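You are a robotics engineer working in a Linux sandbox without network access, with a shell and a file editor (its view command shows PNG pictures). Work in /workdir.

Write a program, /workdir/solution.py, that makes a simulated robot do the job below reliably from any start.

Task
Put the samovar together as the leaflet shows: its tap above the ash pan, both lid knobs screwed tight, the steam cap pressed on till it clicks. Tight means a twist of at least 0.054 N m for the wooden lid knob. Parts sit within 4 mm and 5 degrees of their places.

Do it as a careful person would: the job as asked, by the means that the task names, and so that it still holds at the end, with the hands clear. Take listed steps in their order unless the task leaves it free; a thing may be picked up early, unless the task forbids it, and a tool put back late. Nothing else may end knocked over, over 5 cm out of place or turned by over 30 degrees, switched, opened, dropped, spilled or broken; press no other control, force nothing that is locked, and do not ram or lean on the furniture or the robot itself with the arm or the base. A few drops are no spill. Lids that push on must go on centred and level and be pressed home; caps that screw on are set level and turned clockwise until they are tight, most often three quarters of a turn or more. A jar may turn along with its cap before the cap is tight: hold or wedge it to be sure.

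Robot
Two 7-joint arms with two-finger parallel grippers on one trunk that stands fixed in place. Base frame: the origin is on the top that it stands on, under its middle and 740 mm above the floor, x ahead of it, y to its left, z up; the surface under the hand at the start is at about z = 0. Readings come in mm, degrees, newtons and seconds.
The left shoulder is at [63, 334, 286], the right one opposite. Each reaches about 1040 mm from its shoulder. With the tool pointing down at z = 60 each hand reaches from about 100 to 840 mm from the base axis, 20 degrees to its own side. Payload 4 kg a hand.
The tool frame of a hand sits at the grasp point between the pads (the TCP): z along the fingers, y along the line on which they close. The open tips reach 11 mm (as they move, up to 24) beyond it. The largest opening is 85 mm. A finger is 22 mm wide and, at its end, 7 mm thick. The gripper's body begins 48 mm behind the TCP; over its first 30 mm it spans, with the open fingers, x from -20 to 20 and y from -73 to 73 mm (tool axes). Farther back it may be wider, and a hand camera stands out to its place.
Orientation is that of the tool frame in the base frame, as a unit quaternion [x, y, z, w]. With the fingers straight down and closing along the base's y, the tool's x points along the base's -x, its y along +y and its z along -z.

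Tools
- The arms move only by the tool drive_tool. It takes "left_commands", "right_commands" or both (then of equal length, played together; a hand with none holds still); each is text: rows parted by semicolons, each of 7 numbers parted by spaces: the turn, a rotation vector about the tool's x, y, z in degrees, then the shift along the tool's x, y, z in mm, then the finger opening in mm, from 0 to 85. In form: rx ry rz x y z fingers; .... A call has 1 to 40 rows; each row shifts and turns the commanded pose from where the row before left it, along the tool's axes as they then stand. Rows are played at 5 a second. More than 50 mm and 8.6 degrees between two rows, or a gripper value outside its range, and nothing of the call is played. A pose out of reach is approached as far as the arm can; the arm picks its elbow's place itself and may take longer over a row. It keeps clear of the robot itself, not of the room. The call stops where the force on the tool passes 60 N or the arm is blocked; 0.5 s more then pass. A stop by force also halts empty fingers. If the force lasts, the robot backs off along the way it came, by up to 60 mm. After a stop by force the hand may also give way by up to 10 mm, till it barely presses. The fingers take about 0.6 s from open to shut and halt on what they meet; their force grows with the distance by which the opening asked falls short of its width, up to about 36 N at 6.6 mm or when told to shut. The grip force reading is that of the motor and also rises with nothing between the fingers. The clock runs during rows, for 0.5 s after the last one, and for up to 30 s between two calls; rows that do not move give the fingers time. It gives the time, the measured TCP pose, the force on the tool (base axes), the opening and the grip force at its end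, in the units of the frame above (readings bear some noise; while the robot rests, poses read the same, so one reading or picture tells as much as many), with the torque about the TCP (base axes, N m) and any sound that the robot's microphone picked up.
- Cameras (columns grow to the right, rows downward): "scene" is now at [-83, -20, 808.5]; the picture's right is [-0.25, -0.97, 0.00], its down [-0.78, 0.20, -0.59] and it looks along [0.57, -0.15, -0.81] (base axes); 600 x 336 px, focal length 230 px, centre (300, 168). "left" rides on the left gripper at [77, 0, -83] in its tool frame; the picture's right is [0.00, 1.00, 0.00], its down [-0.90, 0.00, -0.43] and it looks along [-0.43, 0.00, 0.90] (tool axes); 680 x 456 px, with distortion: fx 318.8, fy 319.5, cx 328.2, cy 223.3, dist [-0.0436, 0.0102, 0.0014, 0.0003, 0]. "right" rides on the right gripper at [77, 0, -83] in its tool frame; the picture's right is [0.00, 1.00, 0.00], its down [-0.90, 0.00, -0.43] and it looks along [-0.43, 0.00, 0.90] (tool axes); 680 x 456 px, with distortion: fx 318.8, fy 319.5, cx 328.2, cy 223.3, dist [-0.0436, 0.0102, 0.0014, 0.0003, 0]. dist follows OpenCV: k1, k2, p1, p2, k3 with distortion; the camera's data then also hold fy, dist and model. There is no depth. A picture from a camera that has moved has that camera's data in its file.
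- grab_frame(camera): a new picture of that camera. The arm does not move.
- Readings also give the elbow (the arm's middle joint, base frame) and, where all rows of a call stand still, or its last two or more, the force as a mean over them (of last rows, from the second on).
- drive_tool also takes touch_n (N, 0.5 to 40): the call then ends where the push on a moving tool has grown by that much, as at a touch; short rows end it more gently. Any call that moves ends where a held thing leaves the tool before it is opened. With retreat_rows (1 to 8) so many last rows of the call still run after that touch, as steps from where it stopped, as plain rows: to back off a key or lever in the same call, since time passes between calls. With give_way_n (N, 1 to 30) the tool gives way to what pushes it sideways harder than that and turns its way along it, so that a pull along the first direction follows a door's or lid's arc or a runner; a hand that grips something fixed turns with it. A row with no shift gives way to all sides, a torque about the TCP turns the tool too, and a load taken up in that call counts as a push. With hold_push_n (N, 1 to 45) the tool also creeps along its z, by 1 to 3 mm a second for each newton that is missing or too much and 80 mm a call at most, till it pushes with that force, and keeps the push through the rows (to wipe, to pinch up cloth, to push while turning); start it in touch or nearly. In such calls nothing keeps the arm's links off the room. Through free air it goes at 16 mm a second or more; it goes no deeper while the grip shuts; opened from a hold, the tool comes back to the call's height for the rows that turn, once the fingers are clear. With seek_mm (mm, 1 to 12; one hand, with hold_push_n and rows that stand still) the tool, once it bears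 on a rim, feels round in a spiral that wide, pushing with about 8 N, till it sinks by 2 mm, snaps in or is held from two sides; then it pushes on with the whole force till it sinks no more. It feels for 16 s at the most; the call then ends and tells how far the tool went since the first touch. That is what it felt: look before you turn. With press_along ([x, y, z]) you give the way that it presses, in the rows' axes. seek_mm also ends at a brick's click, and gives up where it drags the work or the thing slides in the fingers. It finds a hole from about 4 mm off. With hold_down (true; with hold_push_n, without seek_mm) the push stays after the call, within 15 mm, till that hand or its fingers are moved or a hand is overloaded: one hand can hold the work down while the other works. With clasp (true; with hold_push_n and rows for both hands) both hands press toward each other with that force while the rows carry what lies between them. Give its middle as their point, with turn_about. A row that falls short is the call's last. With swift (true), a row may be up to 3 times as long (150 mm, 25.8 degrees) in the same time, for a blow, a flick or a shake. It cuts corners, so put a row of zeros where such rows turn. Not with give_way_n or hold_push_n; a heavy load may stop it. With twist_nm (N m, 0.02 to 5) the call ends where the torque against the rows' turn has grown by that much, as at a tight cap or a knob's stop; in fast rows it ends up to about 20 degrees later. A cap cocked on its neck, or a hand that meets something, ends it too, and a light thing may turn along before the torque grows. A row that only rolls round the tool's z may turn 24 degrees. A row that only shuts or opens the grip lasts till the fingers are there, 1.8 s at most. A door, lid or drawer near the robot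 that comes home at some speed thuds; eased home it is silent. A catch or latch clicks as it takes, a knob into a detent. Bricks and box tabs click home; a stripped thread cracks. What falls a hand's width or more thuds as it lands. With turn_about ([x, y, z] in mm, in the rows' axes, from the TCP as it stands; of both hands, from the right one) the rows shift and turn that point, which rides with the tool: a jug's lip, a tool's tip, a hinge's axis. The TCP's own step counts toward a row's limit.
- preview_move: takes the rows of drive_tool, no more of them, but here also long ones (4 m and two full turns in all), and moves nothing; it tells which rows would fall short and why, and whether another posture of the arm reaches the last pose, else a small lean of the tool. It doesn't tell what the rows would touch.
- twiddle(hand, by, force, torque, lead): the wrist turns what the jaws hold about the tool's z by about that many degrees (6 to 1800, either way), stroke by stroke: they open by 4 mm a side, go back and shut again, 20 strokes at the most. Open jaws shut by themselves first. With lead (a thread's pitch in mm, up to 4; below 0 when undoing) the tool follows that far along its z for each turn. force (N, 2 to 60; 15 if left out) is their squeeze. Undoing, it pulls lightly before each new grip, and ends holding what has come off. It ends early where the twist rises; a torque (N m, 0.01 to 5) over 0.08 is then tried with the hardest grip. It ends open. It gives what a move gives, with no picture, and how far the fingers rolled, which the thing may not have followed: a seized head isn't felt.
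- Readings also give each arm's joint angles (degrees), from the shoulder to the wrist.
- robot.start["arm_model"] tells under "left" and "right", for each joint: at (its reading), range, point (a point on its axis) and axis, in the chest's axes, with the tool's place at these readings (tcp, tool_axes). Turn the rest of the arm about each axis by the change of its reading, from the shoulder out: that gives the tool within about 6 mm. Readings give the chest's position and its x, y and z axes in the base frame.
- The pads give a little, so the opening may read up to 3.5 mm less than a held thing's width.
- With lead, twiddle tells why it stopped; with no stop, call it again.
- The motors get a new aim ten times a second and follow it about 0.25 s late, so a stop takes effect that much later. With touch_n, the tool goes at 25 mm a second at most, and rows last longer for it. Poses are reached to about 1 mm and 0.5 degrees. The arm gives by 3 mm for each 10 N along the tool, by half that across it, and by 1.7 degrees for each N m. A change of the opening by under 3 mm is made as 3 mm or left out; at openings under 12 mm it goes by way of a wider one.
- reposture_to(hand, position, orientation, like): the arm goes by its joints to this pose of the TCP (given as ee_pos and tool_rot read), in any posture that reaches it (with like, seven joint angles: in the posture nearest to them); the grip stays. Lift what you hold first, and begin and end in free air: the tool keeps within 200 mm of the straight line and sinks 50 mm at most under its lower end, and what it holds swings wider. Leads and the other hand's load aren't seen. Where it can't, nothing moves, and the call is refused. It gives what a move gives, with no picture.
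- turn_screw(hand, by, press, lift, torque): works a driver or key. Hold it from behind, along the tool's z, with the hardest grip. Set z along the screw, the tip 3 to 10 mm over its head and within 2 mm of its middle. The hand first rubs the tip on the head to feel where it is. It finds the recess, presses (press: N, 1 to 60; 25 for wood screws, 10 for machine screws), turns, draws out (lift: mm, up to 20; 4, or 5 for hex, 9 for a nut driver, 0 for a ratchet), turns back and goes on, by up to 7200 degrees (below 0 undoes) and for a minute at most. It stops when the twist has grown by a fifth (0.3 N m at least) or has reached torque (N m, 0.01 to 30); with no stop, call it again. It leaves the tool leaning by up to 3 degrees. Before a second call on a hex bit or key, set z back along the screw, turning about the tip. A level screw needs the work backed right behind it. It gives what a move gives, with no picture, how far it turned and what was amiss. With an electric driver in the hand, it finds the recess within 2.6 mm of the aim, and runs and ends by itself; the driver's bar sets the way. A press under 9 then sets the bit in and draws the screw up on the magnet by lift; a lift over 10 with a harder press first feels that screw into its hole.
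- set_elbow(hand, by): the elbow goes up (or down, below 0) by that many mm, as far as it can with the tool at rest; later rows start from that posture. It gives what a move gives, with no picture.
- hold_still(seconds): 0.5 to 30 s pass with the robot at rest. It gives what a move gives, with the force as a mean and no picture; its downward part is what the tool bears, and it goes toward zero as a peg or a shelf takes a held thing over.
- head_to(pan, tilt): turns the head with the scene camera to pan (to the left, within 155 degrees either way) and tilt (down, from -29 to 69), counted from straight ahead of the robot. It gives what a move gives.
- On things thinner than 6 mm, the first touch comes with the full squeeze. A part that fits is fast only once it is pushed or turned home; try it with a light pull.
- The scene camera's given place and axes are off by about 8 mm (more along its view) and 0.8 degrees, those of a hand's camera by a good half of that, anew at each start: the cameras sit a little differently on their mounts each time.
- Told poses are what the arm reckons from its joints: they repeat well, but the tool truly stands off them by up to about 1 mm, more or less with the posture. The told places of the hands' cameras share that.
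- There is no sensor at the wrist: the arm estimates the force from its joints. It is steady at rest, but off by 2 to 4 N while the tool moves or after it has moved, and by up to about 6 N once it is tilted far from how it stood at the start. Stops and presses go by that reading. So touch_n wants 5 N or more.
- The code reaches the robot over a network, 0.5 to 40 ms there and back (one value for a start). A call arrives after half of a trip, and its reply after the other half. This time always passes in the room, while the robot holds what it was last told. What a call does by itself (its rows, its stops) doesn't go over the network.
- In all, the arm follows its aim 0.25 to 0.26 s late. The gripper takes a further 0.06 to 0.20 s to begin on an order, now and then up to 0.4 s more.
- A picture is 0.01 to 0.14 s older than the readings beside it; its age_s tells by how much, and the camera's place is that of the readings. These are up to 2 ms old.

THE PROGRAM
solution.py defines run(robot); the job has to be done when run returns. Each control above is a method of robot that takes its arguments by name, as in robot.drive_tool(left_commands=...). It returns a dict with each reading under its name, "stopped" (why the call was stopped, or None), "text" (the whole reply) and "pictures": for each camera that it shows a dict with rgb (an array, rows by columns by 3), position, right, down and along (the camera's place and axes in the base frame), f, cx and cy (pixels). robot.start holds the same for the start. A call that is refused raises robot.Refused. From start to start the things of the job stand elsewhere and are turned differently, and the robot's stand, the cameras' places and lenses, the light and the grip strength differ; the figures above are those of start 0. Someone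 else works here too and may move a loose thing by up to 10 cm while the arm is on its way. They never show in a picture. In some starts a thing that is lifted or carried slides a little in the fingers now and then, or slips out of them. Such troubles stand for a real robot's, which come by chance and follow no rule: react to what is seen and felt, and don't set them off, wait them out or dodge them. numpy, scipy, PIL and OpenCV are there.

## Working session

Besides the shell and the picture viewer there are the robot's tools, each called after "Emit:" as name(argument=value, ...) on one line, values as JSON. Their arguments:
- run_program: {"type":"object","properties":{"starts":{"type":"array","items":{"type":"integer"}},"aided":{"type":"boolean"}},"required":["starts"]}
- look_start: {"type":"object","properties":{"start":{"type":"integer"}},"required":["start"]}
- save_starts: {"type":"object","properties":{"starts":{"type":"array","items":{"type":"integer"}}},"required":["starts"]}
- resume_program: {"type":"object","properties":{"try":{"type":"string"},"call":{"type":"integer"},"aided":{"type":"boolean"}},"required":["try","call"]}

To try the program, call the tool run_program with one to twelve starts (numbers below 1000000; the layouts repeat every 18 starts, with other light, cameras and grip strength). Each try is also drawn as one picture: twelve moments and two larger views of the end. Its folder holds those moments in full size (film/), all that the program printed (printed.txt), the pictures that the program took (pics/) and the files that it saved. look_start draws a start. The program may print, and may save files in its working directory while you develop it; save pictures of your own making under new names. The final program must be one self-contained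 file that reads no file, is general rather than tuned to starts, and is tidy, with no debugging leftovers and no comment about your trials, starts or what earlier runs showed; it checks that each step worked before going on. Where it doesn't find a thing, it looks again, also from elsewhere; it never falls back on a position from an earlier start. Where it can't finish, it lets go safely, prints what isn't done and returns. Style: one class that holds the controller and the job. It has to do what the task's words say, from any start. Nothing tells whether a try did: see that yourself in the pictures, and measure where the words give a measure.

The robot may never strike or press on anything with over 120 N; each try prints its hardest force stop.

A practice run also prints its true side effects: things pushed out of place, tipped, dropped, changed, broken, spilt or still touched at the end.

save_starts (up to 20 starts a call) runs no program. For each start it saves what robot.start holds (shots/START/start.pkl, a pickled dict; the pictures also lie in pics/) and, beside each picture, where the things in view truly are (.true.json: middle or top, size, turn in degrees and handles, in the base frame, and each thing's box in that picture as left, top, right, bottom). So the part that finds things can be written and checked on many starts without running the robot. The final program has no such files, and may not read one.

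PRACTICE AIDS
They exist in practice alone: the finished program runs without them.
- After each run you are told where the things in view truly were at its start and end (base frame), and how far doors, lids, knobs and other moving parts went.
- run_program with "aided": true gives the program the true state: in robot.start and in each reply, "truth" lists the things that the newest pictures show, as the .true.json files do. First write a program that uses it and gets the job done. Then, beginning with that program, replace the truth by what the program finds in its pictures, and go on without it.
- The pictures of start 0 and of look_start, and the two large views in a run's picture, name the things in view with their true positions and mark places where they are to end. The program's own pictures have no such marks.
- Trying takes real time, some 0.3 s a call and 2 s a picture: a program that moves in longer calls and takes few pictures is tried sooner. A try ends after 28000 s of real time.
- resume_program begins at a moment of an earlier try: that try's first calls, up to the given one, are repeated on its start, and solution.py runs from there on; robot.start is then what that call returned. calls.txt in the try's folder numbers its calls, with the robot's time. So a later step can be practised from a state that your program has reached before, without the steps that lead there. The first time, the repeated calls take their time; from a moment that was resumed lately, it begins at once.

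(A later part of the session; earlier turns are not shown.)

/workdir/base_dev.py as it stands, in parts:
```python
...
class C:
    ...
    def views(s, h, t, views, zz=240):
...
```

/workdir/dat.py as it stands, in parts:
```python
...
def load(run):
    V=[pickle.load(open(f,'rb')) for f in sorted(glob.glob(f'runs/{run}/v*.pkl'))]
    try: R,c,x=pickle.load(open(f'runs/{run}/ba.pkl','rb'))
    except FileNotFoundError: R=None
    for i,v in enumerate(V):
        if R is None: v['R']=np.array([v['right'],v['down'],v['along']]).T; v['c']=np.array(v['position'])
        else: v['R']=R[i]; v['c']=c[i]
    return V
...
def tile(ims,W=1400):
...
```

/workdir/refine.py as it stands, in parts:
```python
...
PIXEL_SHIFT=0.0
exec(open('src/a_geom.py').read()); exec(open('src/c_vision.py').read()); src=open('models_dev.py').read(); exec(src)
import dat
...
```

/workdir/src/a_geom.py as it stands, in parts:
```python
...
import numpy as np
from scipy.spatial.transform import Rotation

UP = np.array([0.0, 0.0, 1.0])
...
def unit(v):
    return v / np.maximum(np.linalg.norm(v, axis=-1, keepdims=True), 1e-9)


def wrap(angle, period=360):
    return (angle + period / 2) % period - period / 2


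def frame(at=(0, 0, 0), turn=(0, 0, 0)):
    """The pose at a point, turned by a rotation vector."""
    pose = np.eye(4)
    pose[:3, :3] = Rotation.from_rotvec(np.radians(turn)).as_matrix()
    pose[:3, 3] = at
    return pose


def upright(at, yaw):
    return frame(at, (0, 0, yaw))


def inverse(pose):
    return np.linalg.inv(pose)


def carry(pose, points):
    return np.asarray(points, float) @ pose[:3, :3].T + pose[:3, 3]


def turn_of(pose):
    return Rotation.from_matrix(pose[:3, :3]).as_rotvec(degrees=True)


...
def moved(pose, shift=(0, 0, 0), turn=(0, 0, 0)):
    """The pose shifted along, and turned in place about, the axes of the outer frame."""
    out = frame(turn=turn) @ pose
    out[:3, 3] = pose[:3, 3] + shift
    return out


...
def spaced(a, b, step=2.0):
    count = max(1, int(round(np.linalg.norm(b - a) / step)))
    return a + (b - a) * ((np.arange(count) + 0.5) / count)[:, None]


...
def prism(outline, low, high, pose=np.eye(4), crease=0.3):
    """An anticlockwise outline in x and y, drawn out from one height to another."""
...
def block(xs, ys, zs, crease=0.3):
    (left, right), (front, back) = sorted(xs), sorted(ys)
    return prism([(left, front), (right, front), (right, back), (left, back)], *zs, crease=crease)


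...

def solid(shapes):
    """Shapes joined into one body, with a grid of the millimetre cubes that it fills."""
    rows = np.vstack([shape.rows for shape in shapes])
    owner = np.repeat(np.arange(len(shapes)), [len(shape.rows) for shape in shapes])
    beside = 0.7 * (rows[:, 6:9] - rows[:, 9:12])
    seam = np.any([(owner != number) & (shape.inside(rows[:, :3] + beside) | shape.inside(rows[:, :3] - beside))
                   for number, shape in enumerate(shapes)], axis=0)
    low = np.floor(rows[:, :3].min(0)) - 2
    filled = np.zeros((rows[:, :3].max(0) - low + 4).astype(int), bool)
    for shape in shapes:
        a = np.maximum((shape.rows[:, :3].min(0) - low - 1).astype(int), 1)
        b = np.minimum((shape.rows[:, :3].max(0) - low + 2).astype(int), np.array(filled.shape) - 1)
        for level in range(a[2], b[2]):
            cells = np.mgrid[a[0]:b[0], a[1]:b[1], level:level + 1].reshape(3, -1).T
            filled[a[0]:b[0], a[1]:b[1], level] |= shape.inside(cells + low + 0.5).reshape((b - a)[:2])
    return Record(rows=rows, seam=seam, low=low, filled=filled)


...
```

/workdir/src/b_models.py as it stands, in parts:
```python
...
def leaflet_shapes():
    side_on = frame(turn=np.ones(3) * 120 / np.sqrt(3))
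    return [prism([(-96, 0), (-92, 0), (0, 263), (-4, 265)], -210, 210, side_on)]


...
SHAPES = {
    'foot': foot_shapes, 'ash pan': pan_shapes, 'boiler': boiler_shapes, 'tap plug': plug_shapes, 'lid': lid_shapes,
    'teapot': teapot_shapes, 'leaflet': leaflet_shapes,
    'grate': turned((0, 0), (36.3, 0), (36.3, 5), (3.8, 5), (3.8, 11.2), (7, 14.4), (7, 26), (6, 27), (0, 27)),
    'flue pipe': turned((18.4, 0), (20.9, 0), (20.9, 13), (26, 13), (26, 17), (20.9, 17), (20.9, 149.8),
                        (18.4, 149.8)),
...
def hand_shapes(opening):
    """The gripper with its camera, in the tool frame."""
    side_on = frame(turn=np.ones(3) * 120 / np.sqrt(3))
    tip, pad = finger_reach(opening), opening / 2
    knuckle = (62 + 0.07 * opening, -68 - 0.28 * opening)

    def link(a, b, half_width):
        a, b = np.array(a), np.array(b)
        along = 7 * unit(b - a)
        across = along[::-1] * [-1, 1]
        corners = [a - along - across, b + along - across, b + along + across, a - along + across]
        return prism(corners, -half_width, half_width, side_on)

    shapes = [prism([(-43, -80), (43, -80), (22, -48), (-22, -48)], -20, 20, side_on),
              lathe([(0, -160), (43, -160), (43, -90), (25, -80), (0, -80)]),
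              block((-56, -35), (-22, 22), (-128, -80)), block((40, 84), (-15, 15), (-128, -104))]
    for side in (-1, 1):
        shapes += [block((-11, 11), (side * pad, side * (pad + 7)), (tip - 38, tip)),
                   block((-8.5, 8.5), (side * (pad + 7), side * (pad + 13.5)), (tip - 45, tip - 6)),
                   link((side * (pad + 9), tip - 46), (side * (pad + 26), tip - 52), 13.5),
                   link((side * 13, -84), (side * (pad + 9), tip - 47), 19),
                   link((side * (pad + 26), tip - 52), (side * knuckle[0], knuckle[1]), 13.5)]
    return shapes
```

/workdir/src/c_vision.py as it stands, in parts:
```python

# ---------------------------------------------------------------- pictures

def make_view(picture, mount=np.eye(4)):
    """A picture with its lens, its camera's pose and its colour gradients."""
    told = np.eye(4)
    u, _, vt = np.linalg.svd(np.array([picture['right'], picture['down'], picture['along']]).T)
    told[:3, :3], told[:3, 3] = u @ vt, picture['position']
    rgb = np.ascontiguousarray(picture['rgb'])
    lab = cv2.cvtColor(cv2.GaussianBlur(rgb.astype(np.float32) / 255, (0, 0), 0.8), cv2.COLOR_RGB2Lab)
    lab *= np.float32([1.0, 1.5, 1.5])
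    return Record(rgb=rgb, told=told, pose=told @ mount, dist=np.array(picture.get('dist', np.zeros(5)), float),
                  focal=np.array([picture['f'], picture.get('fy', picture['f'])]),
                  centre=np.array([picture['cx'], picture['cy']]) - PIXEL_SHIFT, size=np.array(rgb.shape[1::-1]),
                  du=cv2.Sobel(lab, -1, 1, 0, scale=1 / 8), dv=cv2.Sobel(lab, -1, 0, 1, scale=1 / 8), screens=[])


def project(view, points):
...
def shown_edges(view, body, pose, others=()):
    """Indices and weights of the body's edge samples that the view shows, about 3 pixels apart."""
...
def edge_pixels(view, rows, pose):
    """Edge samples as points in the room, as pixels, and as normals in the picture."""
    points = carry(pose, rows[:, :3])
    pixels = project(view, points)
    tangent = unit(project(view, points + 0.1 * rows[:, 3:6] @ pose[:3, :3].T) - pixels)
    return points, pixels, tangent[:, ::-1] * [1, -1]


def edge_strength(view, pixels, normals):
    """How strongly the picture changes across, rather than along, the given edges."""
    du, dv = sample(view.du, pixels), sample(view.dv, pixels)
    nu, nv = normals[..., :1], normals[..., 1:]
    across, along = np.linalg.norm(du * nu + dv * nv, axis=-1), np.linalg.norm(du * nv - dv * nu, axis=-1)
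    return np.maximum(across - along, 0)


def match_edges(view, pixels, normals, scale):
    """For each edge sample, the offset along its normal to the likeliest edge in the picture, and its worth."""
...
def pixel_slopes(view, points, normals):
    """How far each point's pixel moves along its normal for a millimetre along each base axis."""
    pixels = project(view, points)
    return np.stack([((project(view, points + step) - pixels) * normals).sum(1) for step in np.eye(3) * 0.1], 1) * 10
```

View /workdir/pics/a.png

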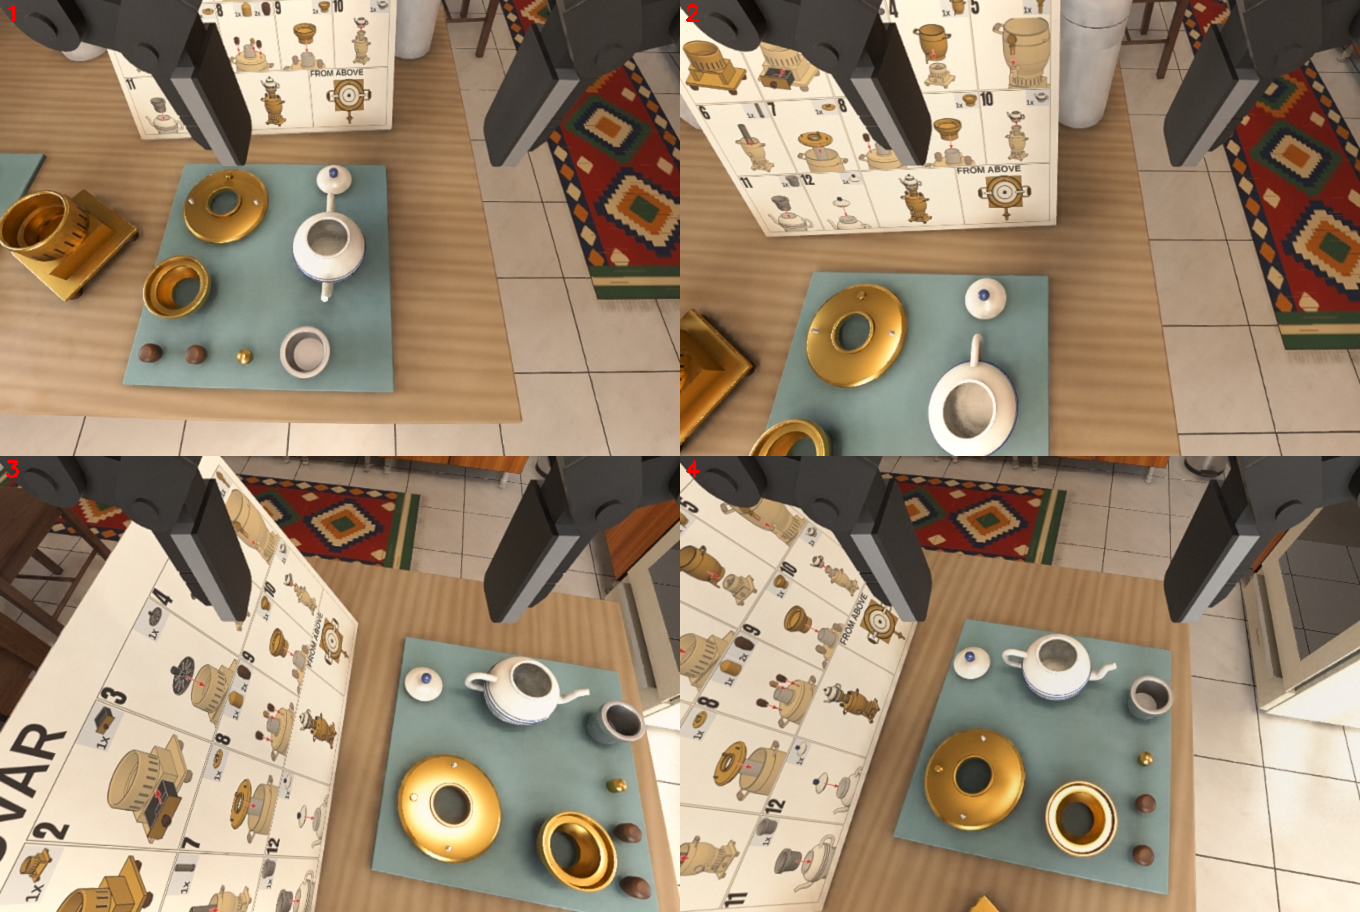

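View /workdir/pics/b.png

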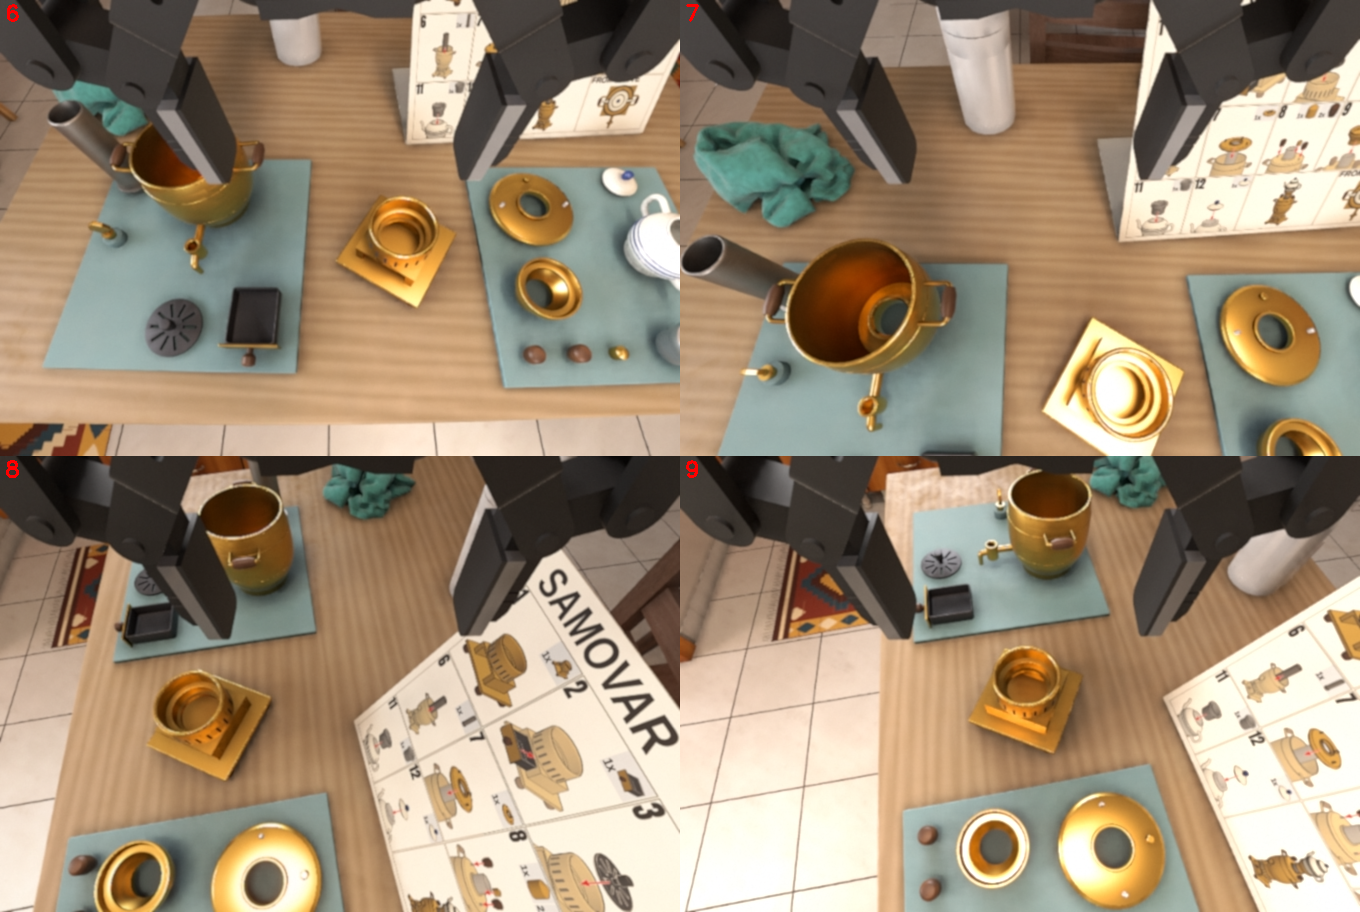

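```bash
cd /workdir && python -c "
import pickle,glob,numpy as np,time
S=set()
for f in glob.glob('shots/*/start.pkl'):
    s=pickle.load(open(f,'rb')); S.add((tuple(s['chest position']),str(s['chest axes'])))
print(S)
p=s['pictures']['left']; print({k:v for k,v in p.items() if k!='rgb'}); print(s['left_ee_pos'],s['left_tool_rot'],list(s))
print(str(s['arm_model']['right'])[:1200])
PIXEL_SHIFT=0
for f in ('a_geom','b_models','c_vision'): exec(open(f'src/{f}.py').read())
t=time.time(); B={k:solid(f()) for k,f in SHAPES.items()}; print(time.time()-t,{k:len(b.rows) for k,b in B.items()})
t=time.time(); H=solid(hand_shapes(85)); print(time.time()-t)
import dat
for d in dat.load('008_start0')[1:11]:
    T=frame(d['p'],Rotation.from_quat(d['q']).as_rotvec(degrees=True)); v=make_view(d); M=inverse(T)@v.told; print(M[:3,3].round(2),turn_of(M).round(2))
"; ls runs/008_start0/pics | head -20; head -12 runs/008_start0/calls.txt | cut -c1-250
```

```text
{((-0.1, 0.1, 285.7), '[[1.0, 0.0, 0.0], [0.0, 1.0, 0.0], [0.0, 0.0, 1.0]]'), ((0.0, 0.0, 285.6), '[[1.0, 0.0004, 0.0], [-0.0004, 1.0, 0.0], [0.0, 0.0, 1.0]]'), ((0.1, 0.1, 285.7), '[[1.0, 0.0, 0.0], [0.0, 1.0, 0.0], [0.0, 0.0, 1.0]]'), ((0.0, -0.1, 285.9), '[[1.0, 0.0, 0.0], [0.0, 1.0, 0.0], [0.0, 0.0, 1.0]]'), ((-0.0, 0.1, 285.8), '[[1.0, 0.0, 0.0], [0.0, 1.0, 0.0], [0.0, 0.0, 1.0]]'), ((-0.1, 0.1, 285.8), '[[1.0, 0.0004, 0.0], [-0.0004, 1.0, 0.0], [0.0, 0.0, 1.0]]'), ((-0.1, 0.1, 286.0), '[[1.0, 0.0, 0.0], [0.0, 1.0, 0.0], [0.0, 0.0, 1.0]]'), ((-0.0, -0.0, 285.7), '[[1.0, 0.0, 0.0], [0.0, 1.0, 0.0], [0.0, 0.0, 1.0]]'), ((0.1, -0.0, 285.9), '[[1.0, 0.0, 0.0], [0.0, 1.0, 0.0], [0.0, 0.0, 1.0]]'), ((-0.1, -0.1, 286.0), '[[1.0, 0.0004, 0.0], [-0.0004, 1.0, 0.0], [0.0, 0.0, 1.0]]'), ((0.1, -0.2, 285.8), '[[1.0, 0.0004, 0.0], [-0.0004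, 1.0, 0.0], [0.0, 0.0, 1.0]]'), ((0.1, 0.1, 285.8), '[[1.0, 0.0, 0.0], [0.0, 1.0, 0.0], [0.0, 0.0, 1.0]]'), ((0.1, 0.1, 285.7), '[[1.0, -0.0002, 0.0], [0.0002, 1.0, 0.0], [0.0, 0.0, 1.0]]'), ((-0.0, 0.2, 285.9), '[[1.0, 0.0, 0.0], [0.0, 1.0, 0.0], [0.0, 0.0, 1.0]]'), ((0.2, -0.1, 285.8), '[[1.0, 0.0, 0.0], [0.0, 1.0, 0.0], [0.0, 0.0, 1.0]]'), ((-0.1, 0.0, 285.9), '[[1.0, 0.0, 0.0], [0.0, 1.0, 0.0], [0.0, 0.0, 1.0]]'), ((0.0, 0.2, 285.8), '[[1.0, 0.0, 0.0], [0.0, 1.0, 0.0], [0.0, 0.0, 1.0]]'), ((0.1, -0.1, 285.7), '[[1.0, 0.0, 0.0], [0.0, 1.0, 0.0], [0.0, 0.0, 1.0]]'), ((-0.1, -0.0, 285.7), '[[1.0, 0.0, 0.0], [0.0, 1.0, 0.0], [0.0, 0.0, 1.0]]'), ((0.0, -0.1, 285.8), '[[1.0, 0.0, 0.0], [0.0, 1.0, 0.0], [0.0, 0.0, 1.0]]'), ((0.2, -0.2, 285.8), '[[1.0, 0.0, 0.0], [0.0, 1.0, 0.0], [0.0, 0.0, 1.0]]'), ((-0.0, 0.1, 285.9), '[[1.0, 0.0, 0.0], [0.0, 1.0, 0.0], [0.0, 0.0, 1.0]]'), ((-0.0, 0.1, 285.7), '[[1.0, 0.0, 0.0], [0.0, 1.0, 0.0], [0.0, 0.0, 1.0]]'), ((-0.0, -0.0, 285.9), '[[1.0, -0.0002, 0.0], [0.0002, 1.0, 0.0], [0.0, 0.0, 1.0]]'), ((-0.1, -0.0, 285.7), '[[1.0, -0.0002, 0.0], [0.0002, 1.0, 0.0], [0.0, 0.0, 1.0]]'), ((0.0, -0.0, 285.8), '[[1.0, 0.0, 0.0], [0.0, 1.0, 0.0], [0.0, 0.0, 1.0]]'), ((0.1, -0.0, 285.8), '[[1.0, 0.0, 0.0], [0.0, 1.0, 0.0], [0.0, 0.0, 1.0]]'), ((0.0, -0.2, 285.9), '[[1.0, 0.0, 0.0], [0.0, 1.0, 0.0], [0.0, 0.0, 1.0]]'), ((0.1, 0.0, 285.7), '[[1.0, 0.0, 0.0], [0.0, 1.0, 0.0], [0.0, 0.0, 1.0]]'), ((-0.0, -0.2, 285.8), '[[1.0, 0.0, 0.0], [0.0, 1.0, 0.0], [0.0, 0.0, 1.0]]'), ((-0.1, -0.1, 285.8), '[[1.0, 0.0, 0.0], [0.0, 1.0, 0.0], [0.0, 0.0, 1.0]]')}
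{'position': array([465.3,  30.1, 384.9]), 'right': array([-3.0e-04,  1.0e+00, -2.7e-03]), 'down': array([0.9021, 0.0014, 0.4314]), 'along': array([ 0.4314, -0.0023, -0.9021]), 'f': 318.8, 'cx': 328.2, 'cy': 223.3, 'fy': 319.5, 'dist': array([-0.0436,  0.0102,  0.0014,  0.0003,  0.    ]), 'model': 'radial', 'age_s': 0.054}
[542.8, 29.5, 302.4] [0.0, 1.0, -0.001, 0.001] ['stopped', 'text', 'time_s', 'left_ee_pos', 'left_tool_rot', 'left_ft_force', 'left_wrist_torque', 'left_width', 'left_grip_force', 'left_joint angles', 'left_elbow', 'right_ee_pos', 'right_tool_rot', 'right_ft_force', 'right_wrist_torque', 'right_width', 'right_grip_force', 'right_joint angles', 'right_elbow', 'chest position', 'chest axes', 'head pan, tilt', 'pictures', 'arm_model']
{'at': [-34.52, 26.67, -52.55, 83.8, 21.23, 79.91, 161.23], 'range': [[-175.0, 175.0], [-126.0, 126.0], [-175.0, 175.0], [2.0, 145.0], [-175.0, 175.0], [-117.0, 117.0], [-175.0, 175.0]], 'point': [[60.0, -330.0, -128.3], [57.0, -334.4, 0.0], [131.1, -393.2, 188.0], [207.4, -441.0, 378.3], [400.2, -369.2, 344.1], [498.9, -335.5, 325.6], [498.9, -335.3, 158.2]], 'axis': [[0.0, 0.0, 1.0], [0.5667, 0.8239, 0.0], [-0.3698, 0.2544, -0.8936], [-0.2399, 0.903, 0.3564], [-0.9323, -0.3167, 0.1748], [-0.3217, 0.9468, -0.0002], [-0.0004, 0.0001, 1.0]], 'slides': [False, False, False, False, False, False, False], 'tcp': [499.0, -335.4, 16.1], 'tool_axes': [[-1.0, 0.0, -0.0004], [0.0, 1.0, -0.0001], [0.0004, -0.0001, -1.0]]}
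0.5421063899993896 {'foot': 7284, 'ash pan': 900, 'boiler': 24376, 'tap plug': 583, 'lid': 4400, 'teapot': 11464, 'leaflet': 1406, 'grate': 2016, 'flue pipe': 10048, 'steam cap': 312, 'knob': 432, 'crown': 5280, 'strainer': 2944, 'teapot lid': 2112}
0.08331775665283203
[ 76.9   -0.81 -82.8 ] [-20.   -20.    88.37]
[ 76.77  -0.65 -82.65] [-19.98 -19.99  88.37]
[ 76.32   0.29 -82.66] [-20.02 -20.03  88.41]
[ 76.34  -0.16 -82.72] [-19.99 -19.99  88.23]
[ 77.17  -0.37 -82.77] [-19.99 -19.93  88.35]
[ 76.57  -0.32 -84.05] [-20.03 -19.98  88.38]
[ 76.24  -0.49 -84.49] [-20.03 -19.93  88.43]
[ 77.04  -0.7  -84.32] [-19.99 -20.    88.3 ]
[ 76.97  -0.23 -84.34] [-19.96 -19.98  88.34]
[ 76.53   0.64 -84.36] [-19.92 -20.04  88.38]
000_left.json
000_left.png
000_right.json
000_right.png
000_scene.json
000_scene.png
001_scene.json
001_scene.png
008_left.json
008_left.png
010_left.json
010_left.png
013_left.json
013_left.png
015_left.json
015_left.png
018_left.json
018_left.png
020_right.json
020_right.png
1 0.0 s grab_frame
2 7.2 s reposture_to
3 8.5 s drive_tool
4 18.2 s reposture_to
5 20.6 s reposture_to
6 20.6 s grab_frame
7 22.9 s reposture_to
8 23.0 s grab_frame
9 26.0 s reposture_to
10 26.0 s grab_frame
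11 28.1 s reposture_to
12 28.1 s grab_frame
```

```bash
cd /workdir && python -c "
import dat,cv2,numpy as np
D=dat.load('008_start0'); print(len(D),[d['tag'] for d in D[11:]])
ims=[np.ascontiguousarray(D[i]['rgb'][::-1,::-1,::-1]) for i in (11,12,15,16)]
cv2.imwrite('pics/a.png',dat.tile(ims))"
```

```text
17 ['(85, 180, [480.4, -119.9, 299.7], [1.0, 0.001, -0.001, 0.001])', '(85, 90, [480.2, -120.0, 299.9], [-0.707, 0.708, -0.002, 0.001])', '(45, 180, [479.8, -120.1, 299.6], [1.0, -0.003, -0.001, 0.001])', '(45, 90, [480.4, -119.7, 299.9], [-0.706, 0.708, -0.001, 0.001])', '(5, 180, [480.2, -120.0, 299.7], [1.0, 0.001, -0.001, 0.002])', '(5, 90, [480.2, -119.9, 299.6], [0.708, -0.706, 0.001, -0.001])']
```

View /workdir/pics/a.png

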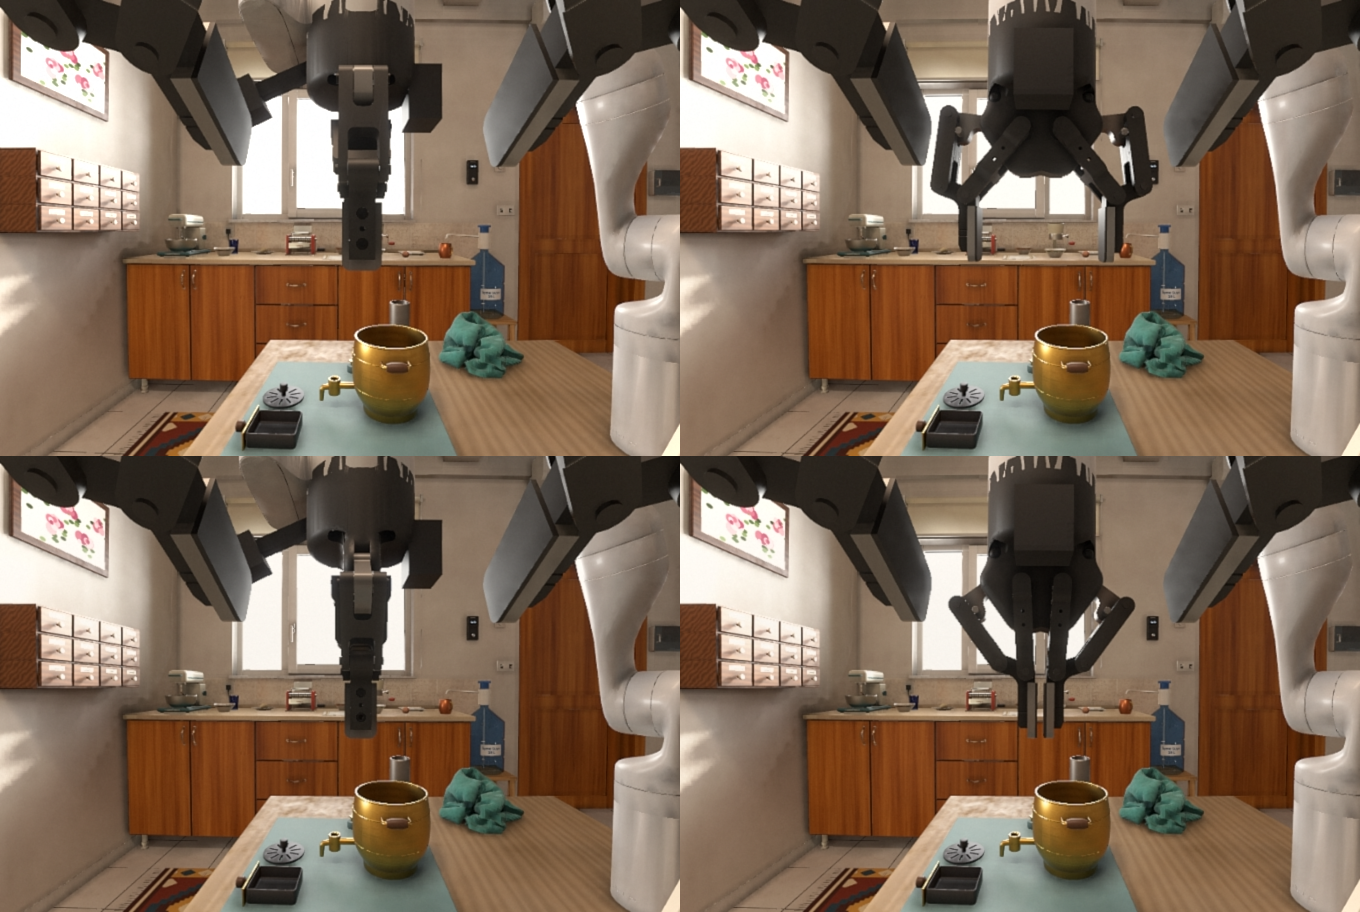

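```bash
cd /workdir && python - <<'EOF'
import re
s=open('src/a_geom.py').read()
s=s.replace("from scipy.spatial.transform import Rotation\n","from scipy.ndimage import binary_erosion\nfrom scipy.spatial import cKDTree\nfrom scipy.spatial.transform import Rotation\n")
s=s.replace('''    """Shapes joined into one body, with a grid of the millimetre cubes that it fills."""''','''    """Shapes joined into one body, with a grid of the millimetre cubes that it fills and points on its skin."""''')
s=s.replace('''    return Record(rows=rows, seam=seam, low=low, filled=filled)
''','''    skin = np.argwhere(filled & ~binary_erosion(filled)) + low + 0.5
    return Record(rows=rows, seam=seam, low=low, filled=filled, skin=thinned(skin, 3), rough=thinned(skin, 12))
''')
s=s.replace('''def solid(shapes):''','''def thinned(points, spacing):
    cells = (points // spacing).astype(int) @ [1, 1000, 1000000]
    return points[np.unique(cells, return_index=True)[1]]


def solid(shapes):''')
open('src/a_geom.py','w').write(s)
s=open('src/b_models.py').read()
s=s.replace("prism([(-96, 0), (-92, 0), (0, 263), (-4, 265)], -210, 210, side_on)","prism([(-96, 0), (-92, 0), (58, 263), (54, 265)], -210, 210, side_on)")
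s=s.replace('''block((40, 84), (-15, 15), (-128, -104))]''','''block((40, 84), (-15, 15), (-128, -104)),
              prism([(-45, -3), (45, -3), (45, -30), (-45, -30)][::-1], -18, 18,
                    frame((77, 0, -83), (0, -25.5, 0)) @ side_on)]''')
open('src/b_models.py','w').write(s)
s=open('src/c_vision.py').read()
s=s.replace(" - PIXEL_SHIFT","")
s+='''

def track(body, pose, leeway, pivot=None):
    """A body whose pose may be fitted; the leeway is in mm and degrees along and about the pivot's axes."""
    return Record(body=body, first=pose, pose=pose, leeway=np.maximum(leeway, 1e-3), change=np.zeros(6),
                  pivot=frame(pose[:3, 3]) if pivot is None else pivot, score=0.0, seen=0.0)


def fit(tracks, views, others=(), scales=(4, 3, 2, 1.5, 1, 1, 0.8), mount=None):
    """Move the tracks, and the camera's mount if one is given, until their edges lie on those in the views."""
    count = 6 * len(tracks) + 6
    stiffness = np.concatenate([t.leeway for t in tracks] + [MOUNT_LEEWAY if mount else np.full(6, 1e-3)]) ** -2.0
    shown = {}
    for turn, scale in enumerate(scales):
        change = np.concatenate([t.change for t in tracks] + [mount.change if mount else np.zeros(6)])
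        normal, pull = np.diag(stiffness), -stiffness * change
        for number, thing in enumerate(tracks):
            slots = np.r_[6 * number:6 * number + 6, count - 6:count]
            around = [*others, *[(t.body, t.pose) for t in tracks if t is not thing]]
            found = thing.seen = 0.0
            for place, view in enumerate(views):
                if turn % 3 == 0:
                    shown[number, place] = shown_edges(view, thing.body, thing.pose, around)
                index, weight = shown[number, place]
                if len(index) < 8:
                    continue
                points, pixels, normals = edge_pixels(view, thing.body.rows[index], thing.pose)
                offsets, worth = match_edges(view, pixels, normals, scale)
                slopes = pixel_slopes(view, points, normals)
                rates = np.c_[rates_about(thing.pivot, points, slopes), -rates_about(view.pose, points, slopes)]
                found += (weight * worth * np.exp(-0.5 * (offsets / 1.2) ** 2)).sum()
                thing.seen += weight.sum()
                weight = weight * worth / (1 + (offsets / scale) ** 2) ** 2 / (scale ** 2 * (2 + weight.sum() / 100))
                normal[np.ix_(slots, slots)] += rates.T @ (rates * weight[:, None])
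                pull[slots] += rates.T @ (weight * offsets)
            thing.score = found / max(thing.seen, 8)
        change = (change + np.linalg.solve(normal, pull)).reshape(-1, 6)
        for thing, own in zip(tracks, change):
            thing.change = own
            thing.pose = thing.pivot @ frame(own[:3], own[3:]) @ inverse(thing.pivot) @ thing.first
        if mount:
            mount.change = change[-1]
            for view in views:
                view.pose = view.told @ frame(mount.change[:3], mount.change[3:])
    return tracks[0]


def rates_about(pivot, points, slopes):
    """How far the pixels move for a shift along, and a turn about, each of the pivot's axes."""
    turning = np.radians(np.cross(points - pivot[:3, 3], slopes))
    return np.c_[slopes @ pivot[:3, :3], turning @ pivot[:3, :3]]


def best_shift(views, body, pose, reach, others=(), step=1.5):
    """The level shift of the pose, within the reach, that puts most of the body's edges on edges in the views."""
    line = np.arange(-reach, reach + 0.1, step)
    shifts = np.stack(np.meshgrid(line, line, [0.0]), -1).reshape(-1, 3)
    total, seen = np.zeros(len(shifts)), 0.0
    for view in views:
        index, weight = shown_edges(view, body, pose, others)
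        if len(index) >= 8:
            stride = len(index) // 150 + 1
            points, _, normals = edge_pixels(view, body.rows[index[::stride]], pose)
            strength = edge_strength(view, project(view, points + shifts[:, None]), normals)
            total += strength ** 2 / (strength ** 2 + 9) @ weight[::stride] * stride
            seen += weight.sum()
    best = total.argmax()
    return moved(pose, shifts[best] * (seen > 0)), total[best] / max(seen, 8)
'''
s=s.replace("# ---------------------------------------------------------------- pictures\n","# ---------------------------------------------------------------- pictures\n\nMOUNT_LEEWAY = np.array([4, 4, 5, 0.6, 0.6, 0.6])\n\n")
open('src/c_vision.py','w').write(s)
EOF
cat > src/d_arm.py <<'EOF'


# ---------------------------------------------------------------- the arms

HANDS = ('right', 'left')
SHOULDER = {'left': np.array([60, 330, 285.8]), 'right': np.array([60, -330, 285.8])}
SENSE = {'left': np.array([-1, 1, 1, 1, 1, 1, 1]), 'right': np.array([1, 1, -1, 1, -1, 1, -1])}
LOWEST = np.array([-175, -126, -175, 2, -175, -117, -175])
HIGHEST = np.array([175, 126, 175, 145, 175, 117, 175])
UPPER_ARM, FOREARM, WRIST_TO_TCP = 420.8, 314.4, 309.5
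CAMERA = np.array([77.0, 0.0, -83.0])


def pointing_down(at, yaw, lean=0.0, roll=0.0):
    """A tool pose with the fingers down, leant about their closing line and rolled across it."""
    return upright(at, yaw) @ frame(turn=(roll, 0, 0)) @ frame(turn=(0, 180 + lean, 0))


def joint_angles(hand, pose):
    """The angles that reach the pose with the elbow high, and their least distance from a limit."""
    shoulder, wrist = SHOULDER[hand], carry(pose, -WRIST_TO_TCP * UP)
    span = np.linalg.norm(wrist - shoulder)
    if not 200 < span < UPPER_ARM + FOREARM - 4:
        return None, -1.0
    line = (wrist - shoulder) / span
    along = (UPPER_ARM ** 2 - FOREARM ** 2 + span ** 2) / (2 * span)
    upward, swing = unit(UP - line * line[2]), np.radians(np.arange(-40, 41, 5))[:, None]
    outward = np.cos(swing) * upward + np.sin(swing) * np.cross(line, upward)
    upper = unit(along * line + np.sqrt(UPPER_ARM ** 2 - along ** 2) * outward)
    back = upper[:, :2] @ line[:2] < 0
    first = np.c_[np.arctan2(upper[:, 1], upper[:, 0]) + np.pi * back, np.arccos(upper[:, 2]) * (1 - 2 * back)]
    turn = Rotation.from_euler('ZY', first)
    lower = turn.inv().apply(unit(wrist - shoulder - UPPER_ARM * upper))
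    second = np.c_[np.arctan2(lower[:, 1], lower[:, 0]), np.arccos(lower[:, 2])]
    rest = (turn * Rotation.from_euler('ZY', second)).inv().as_matrix() @ (pose[:3, :3] * [-1, -1, 1])
    third = np.c_[np.arctan2(rest[:, 1, 2], rest[:, 0, 2]), np.arccos(np.clip(rest[:, 2, 2], -1, 1)),
                  np.arctan2(rest[:, 2, 1], -rest[:, 2, 0])]
    angles = wrap(np.degrees(np.c_[first, second, third]) * SENSE[hand])
    margins = np.minimum(angles - LOWEST, HIGHEST - angles).min(1)
    best = np.argmax(np.minimum(margins, 15) - np.degrees(np.abs(swing[:, 0])) / 10)
    return angles[best], margins[best]


def arm_at(hand, angles):
    """The tool's pose at these angles, and points along the middle of the arm's links."""
    angles = np.asarray(angles, float) * SENSE[hand]
    pose, joints = frame(SHOULDER[hand]), [SHOULDER[hand]]
    for turns, length in zip(np.split(angles, [2, 4]), (UPPER_ARM, FOREARM, WRIST_TO_TCP)):
        pose[:3, :3] = pose[:3, :3] @ Rotation.from_euler('ZYZ'[:len(turns)], turns, degrees=True).as_matrix()
        pose[:3, 3] += pose[:3, 2] * length
        joints.append(pose[:3, 3].copy())
    joints[-1] = carry(pose, -170 * UP)
    return pose @ upright((0, 0, 0), 180), np.vstack([spaced(a, b, 40) for a, b in zip(joints, joints[1:])])


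def looking_at(point, distance, yaw, lean):
    """The tool pose that shows the point in the open part of the hand camera's picture."""
    pose = pointing_down((0, 0, 0), yaw, lean)
    sight = np.array([-np.sin(np.radians(17.5)), 0, np.cos(np.radians(17.5))])
    return moved(pose, point - carry(pose, CAMERA + distance * sight))
EOF
python - <<'EOF'
import os; os.chdir('/workdir')
for f in ('a_geom','b_models','c_vision','d_arm'): exec(open(f'src/{f}.py').read())
import dat,time
for d in dat.load('008_start0')[1:11]:
    T=frame(d['p'],Rotation.from_quat(d['q']).as_rotvec(degrees=True)); P,_=arm_at(d['hand'],d['j']); E=inverse(T)@P
    t=time.time(); q,m=joint_angles(d['hand'],T); print(E[:3,3].round(1),turn_of(E).round(2),(q-d['j']).round(),round(time.time()-t,4))
B={k:solid(f()) for k,f in SHAPES.items()}; print({k:(len(b.skin),len(b.rough)) for k,b in B.items()}); H=solid(hand_shapes(85)); print(len(H.skin),len(H.rough))
# joint calibration from survey views, truth-initialised
NAMES={'samovar foot':'foot','fire grate':'grate','samovar boiler':'boiler','flue pipe':'flue pipe','boiler lid':'lid','teapot crown':'crown','porcelain teapot':'teapot','tea strainer':'strainer','teapot lid':'teapot lid','ash pan':'ash pan','tap plug':'tap plug','wooden lid knob':'knob','steam cap':'steam cap'}
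for k,b in B.items(): print(k,((b.skin.min(0)+b.skin.max(0))/2).round(1),(b.skin.max(0)-b.skin.min(0)+1).round(1))
EOF
```

```text
[ 0.7 -2.4  0.3] [ 0.03 -0.07 -0.12] [ 1. -0.  1.  0. -1. -0.  0.] 0.0007
[ 0.7 -1.7  0.7] [ 0.05 -0.1  -0.03] [ 2. -0.  2.  0. -0.  0.  0.] 0.0004
[-0.1 -1.7  0.1] [-0.04 -0.07  0.04] [ 4. -0.  4.  0. -1. -0.  1.] 0.0003
[-0.7 -0.9 -0.3] [ 0.02  0.01 -0.15] [ 1. -0.  1.  0. -1. -0.  0.] 0.0003
[ 0.7 -0.9  0.1] [ 0.01  0.01 -0.01] [-2.  0. -2. -0.  0.  0. -1.] 0.0003
[ 0.3  1.6 -0.2] [-0.04 -0.03  0.  ] [ 0. -0.  0.  0. -0. -0. -0.] 0.0003
[0.4 1.5 0.2] [-0.12 -0.04  0.08] [ 1. -0.  1.  0. -0. -0.  0.] 0.0003
[ 0.3  1.2 -0.4] [ 0.02  0.08 -0.11] [ 4. -0.  4.  0. -1. -0.  1.] 0.0003
[-1.1  1.1 -0.3] [-0.01  0.03 -0.06] [ 1.  0.  1.  0. -1. -0.  0.] 0.0003
[ 0.7  1.4 -0. ] [ 0.06  0.06 -0.03] [-4.  0. -5. -0.  1.  0. -1.] 0.0004
{'foot': (8334, 372), 'ash pan': (1742, 100), 'boiler': (13184, 642), 'tap plug': (260, 24), 'lid': (3240, 184), 'teapot': (5292, 270), 'leaflet': (32900, 1440), 'grate': (1072, 44), 'flue pipe': (3968, 164), 'steam cap': (136, 8), 'knob': (264, 12), 'crown': (2104, 116), 'strainer': (1428, 68), 'teapot lid': (660, 44)}
10012 636
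foot [ 0.  0. 42.] [124. 124.  84.]
ash pan [-0.5 -0.5 12.5] [69. 93. 25.]
boiler [ -0.5 -28.   62.5] [189. 186. 125.]
tap plug [-0.5 -1.  27. ] [27. 16. 54.]
lid [ 0.   0.  10.5] [122. 122.  21.]
teapot [-1.5  0.  33. ] [149.  88.  66.]
leaflet [ -1.  -19.  132.5] [418. 154. 265.]
grate [-1.  -1.  13.5] [70. 70. 27.]
flue pipe [-0.5 -0.5 75. ] [ 51.  51. 150.]
steam cap [0.  0.  8.5] [16. 16. 17.]
knob [-0.5  0.  13. ] [21. 22. 26.]
crown [ 0.   0.  20.5] [76. 76. 41.]
strainer [ 0.   0.  20.5] [54. 54. 41.]
teapot lid [-0.5 -0.5 15. ] [51. 51. 30.]
```

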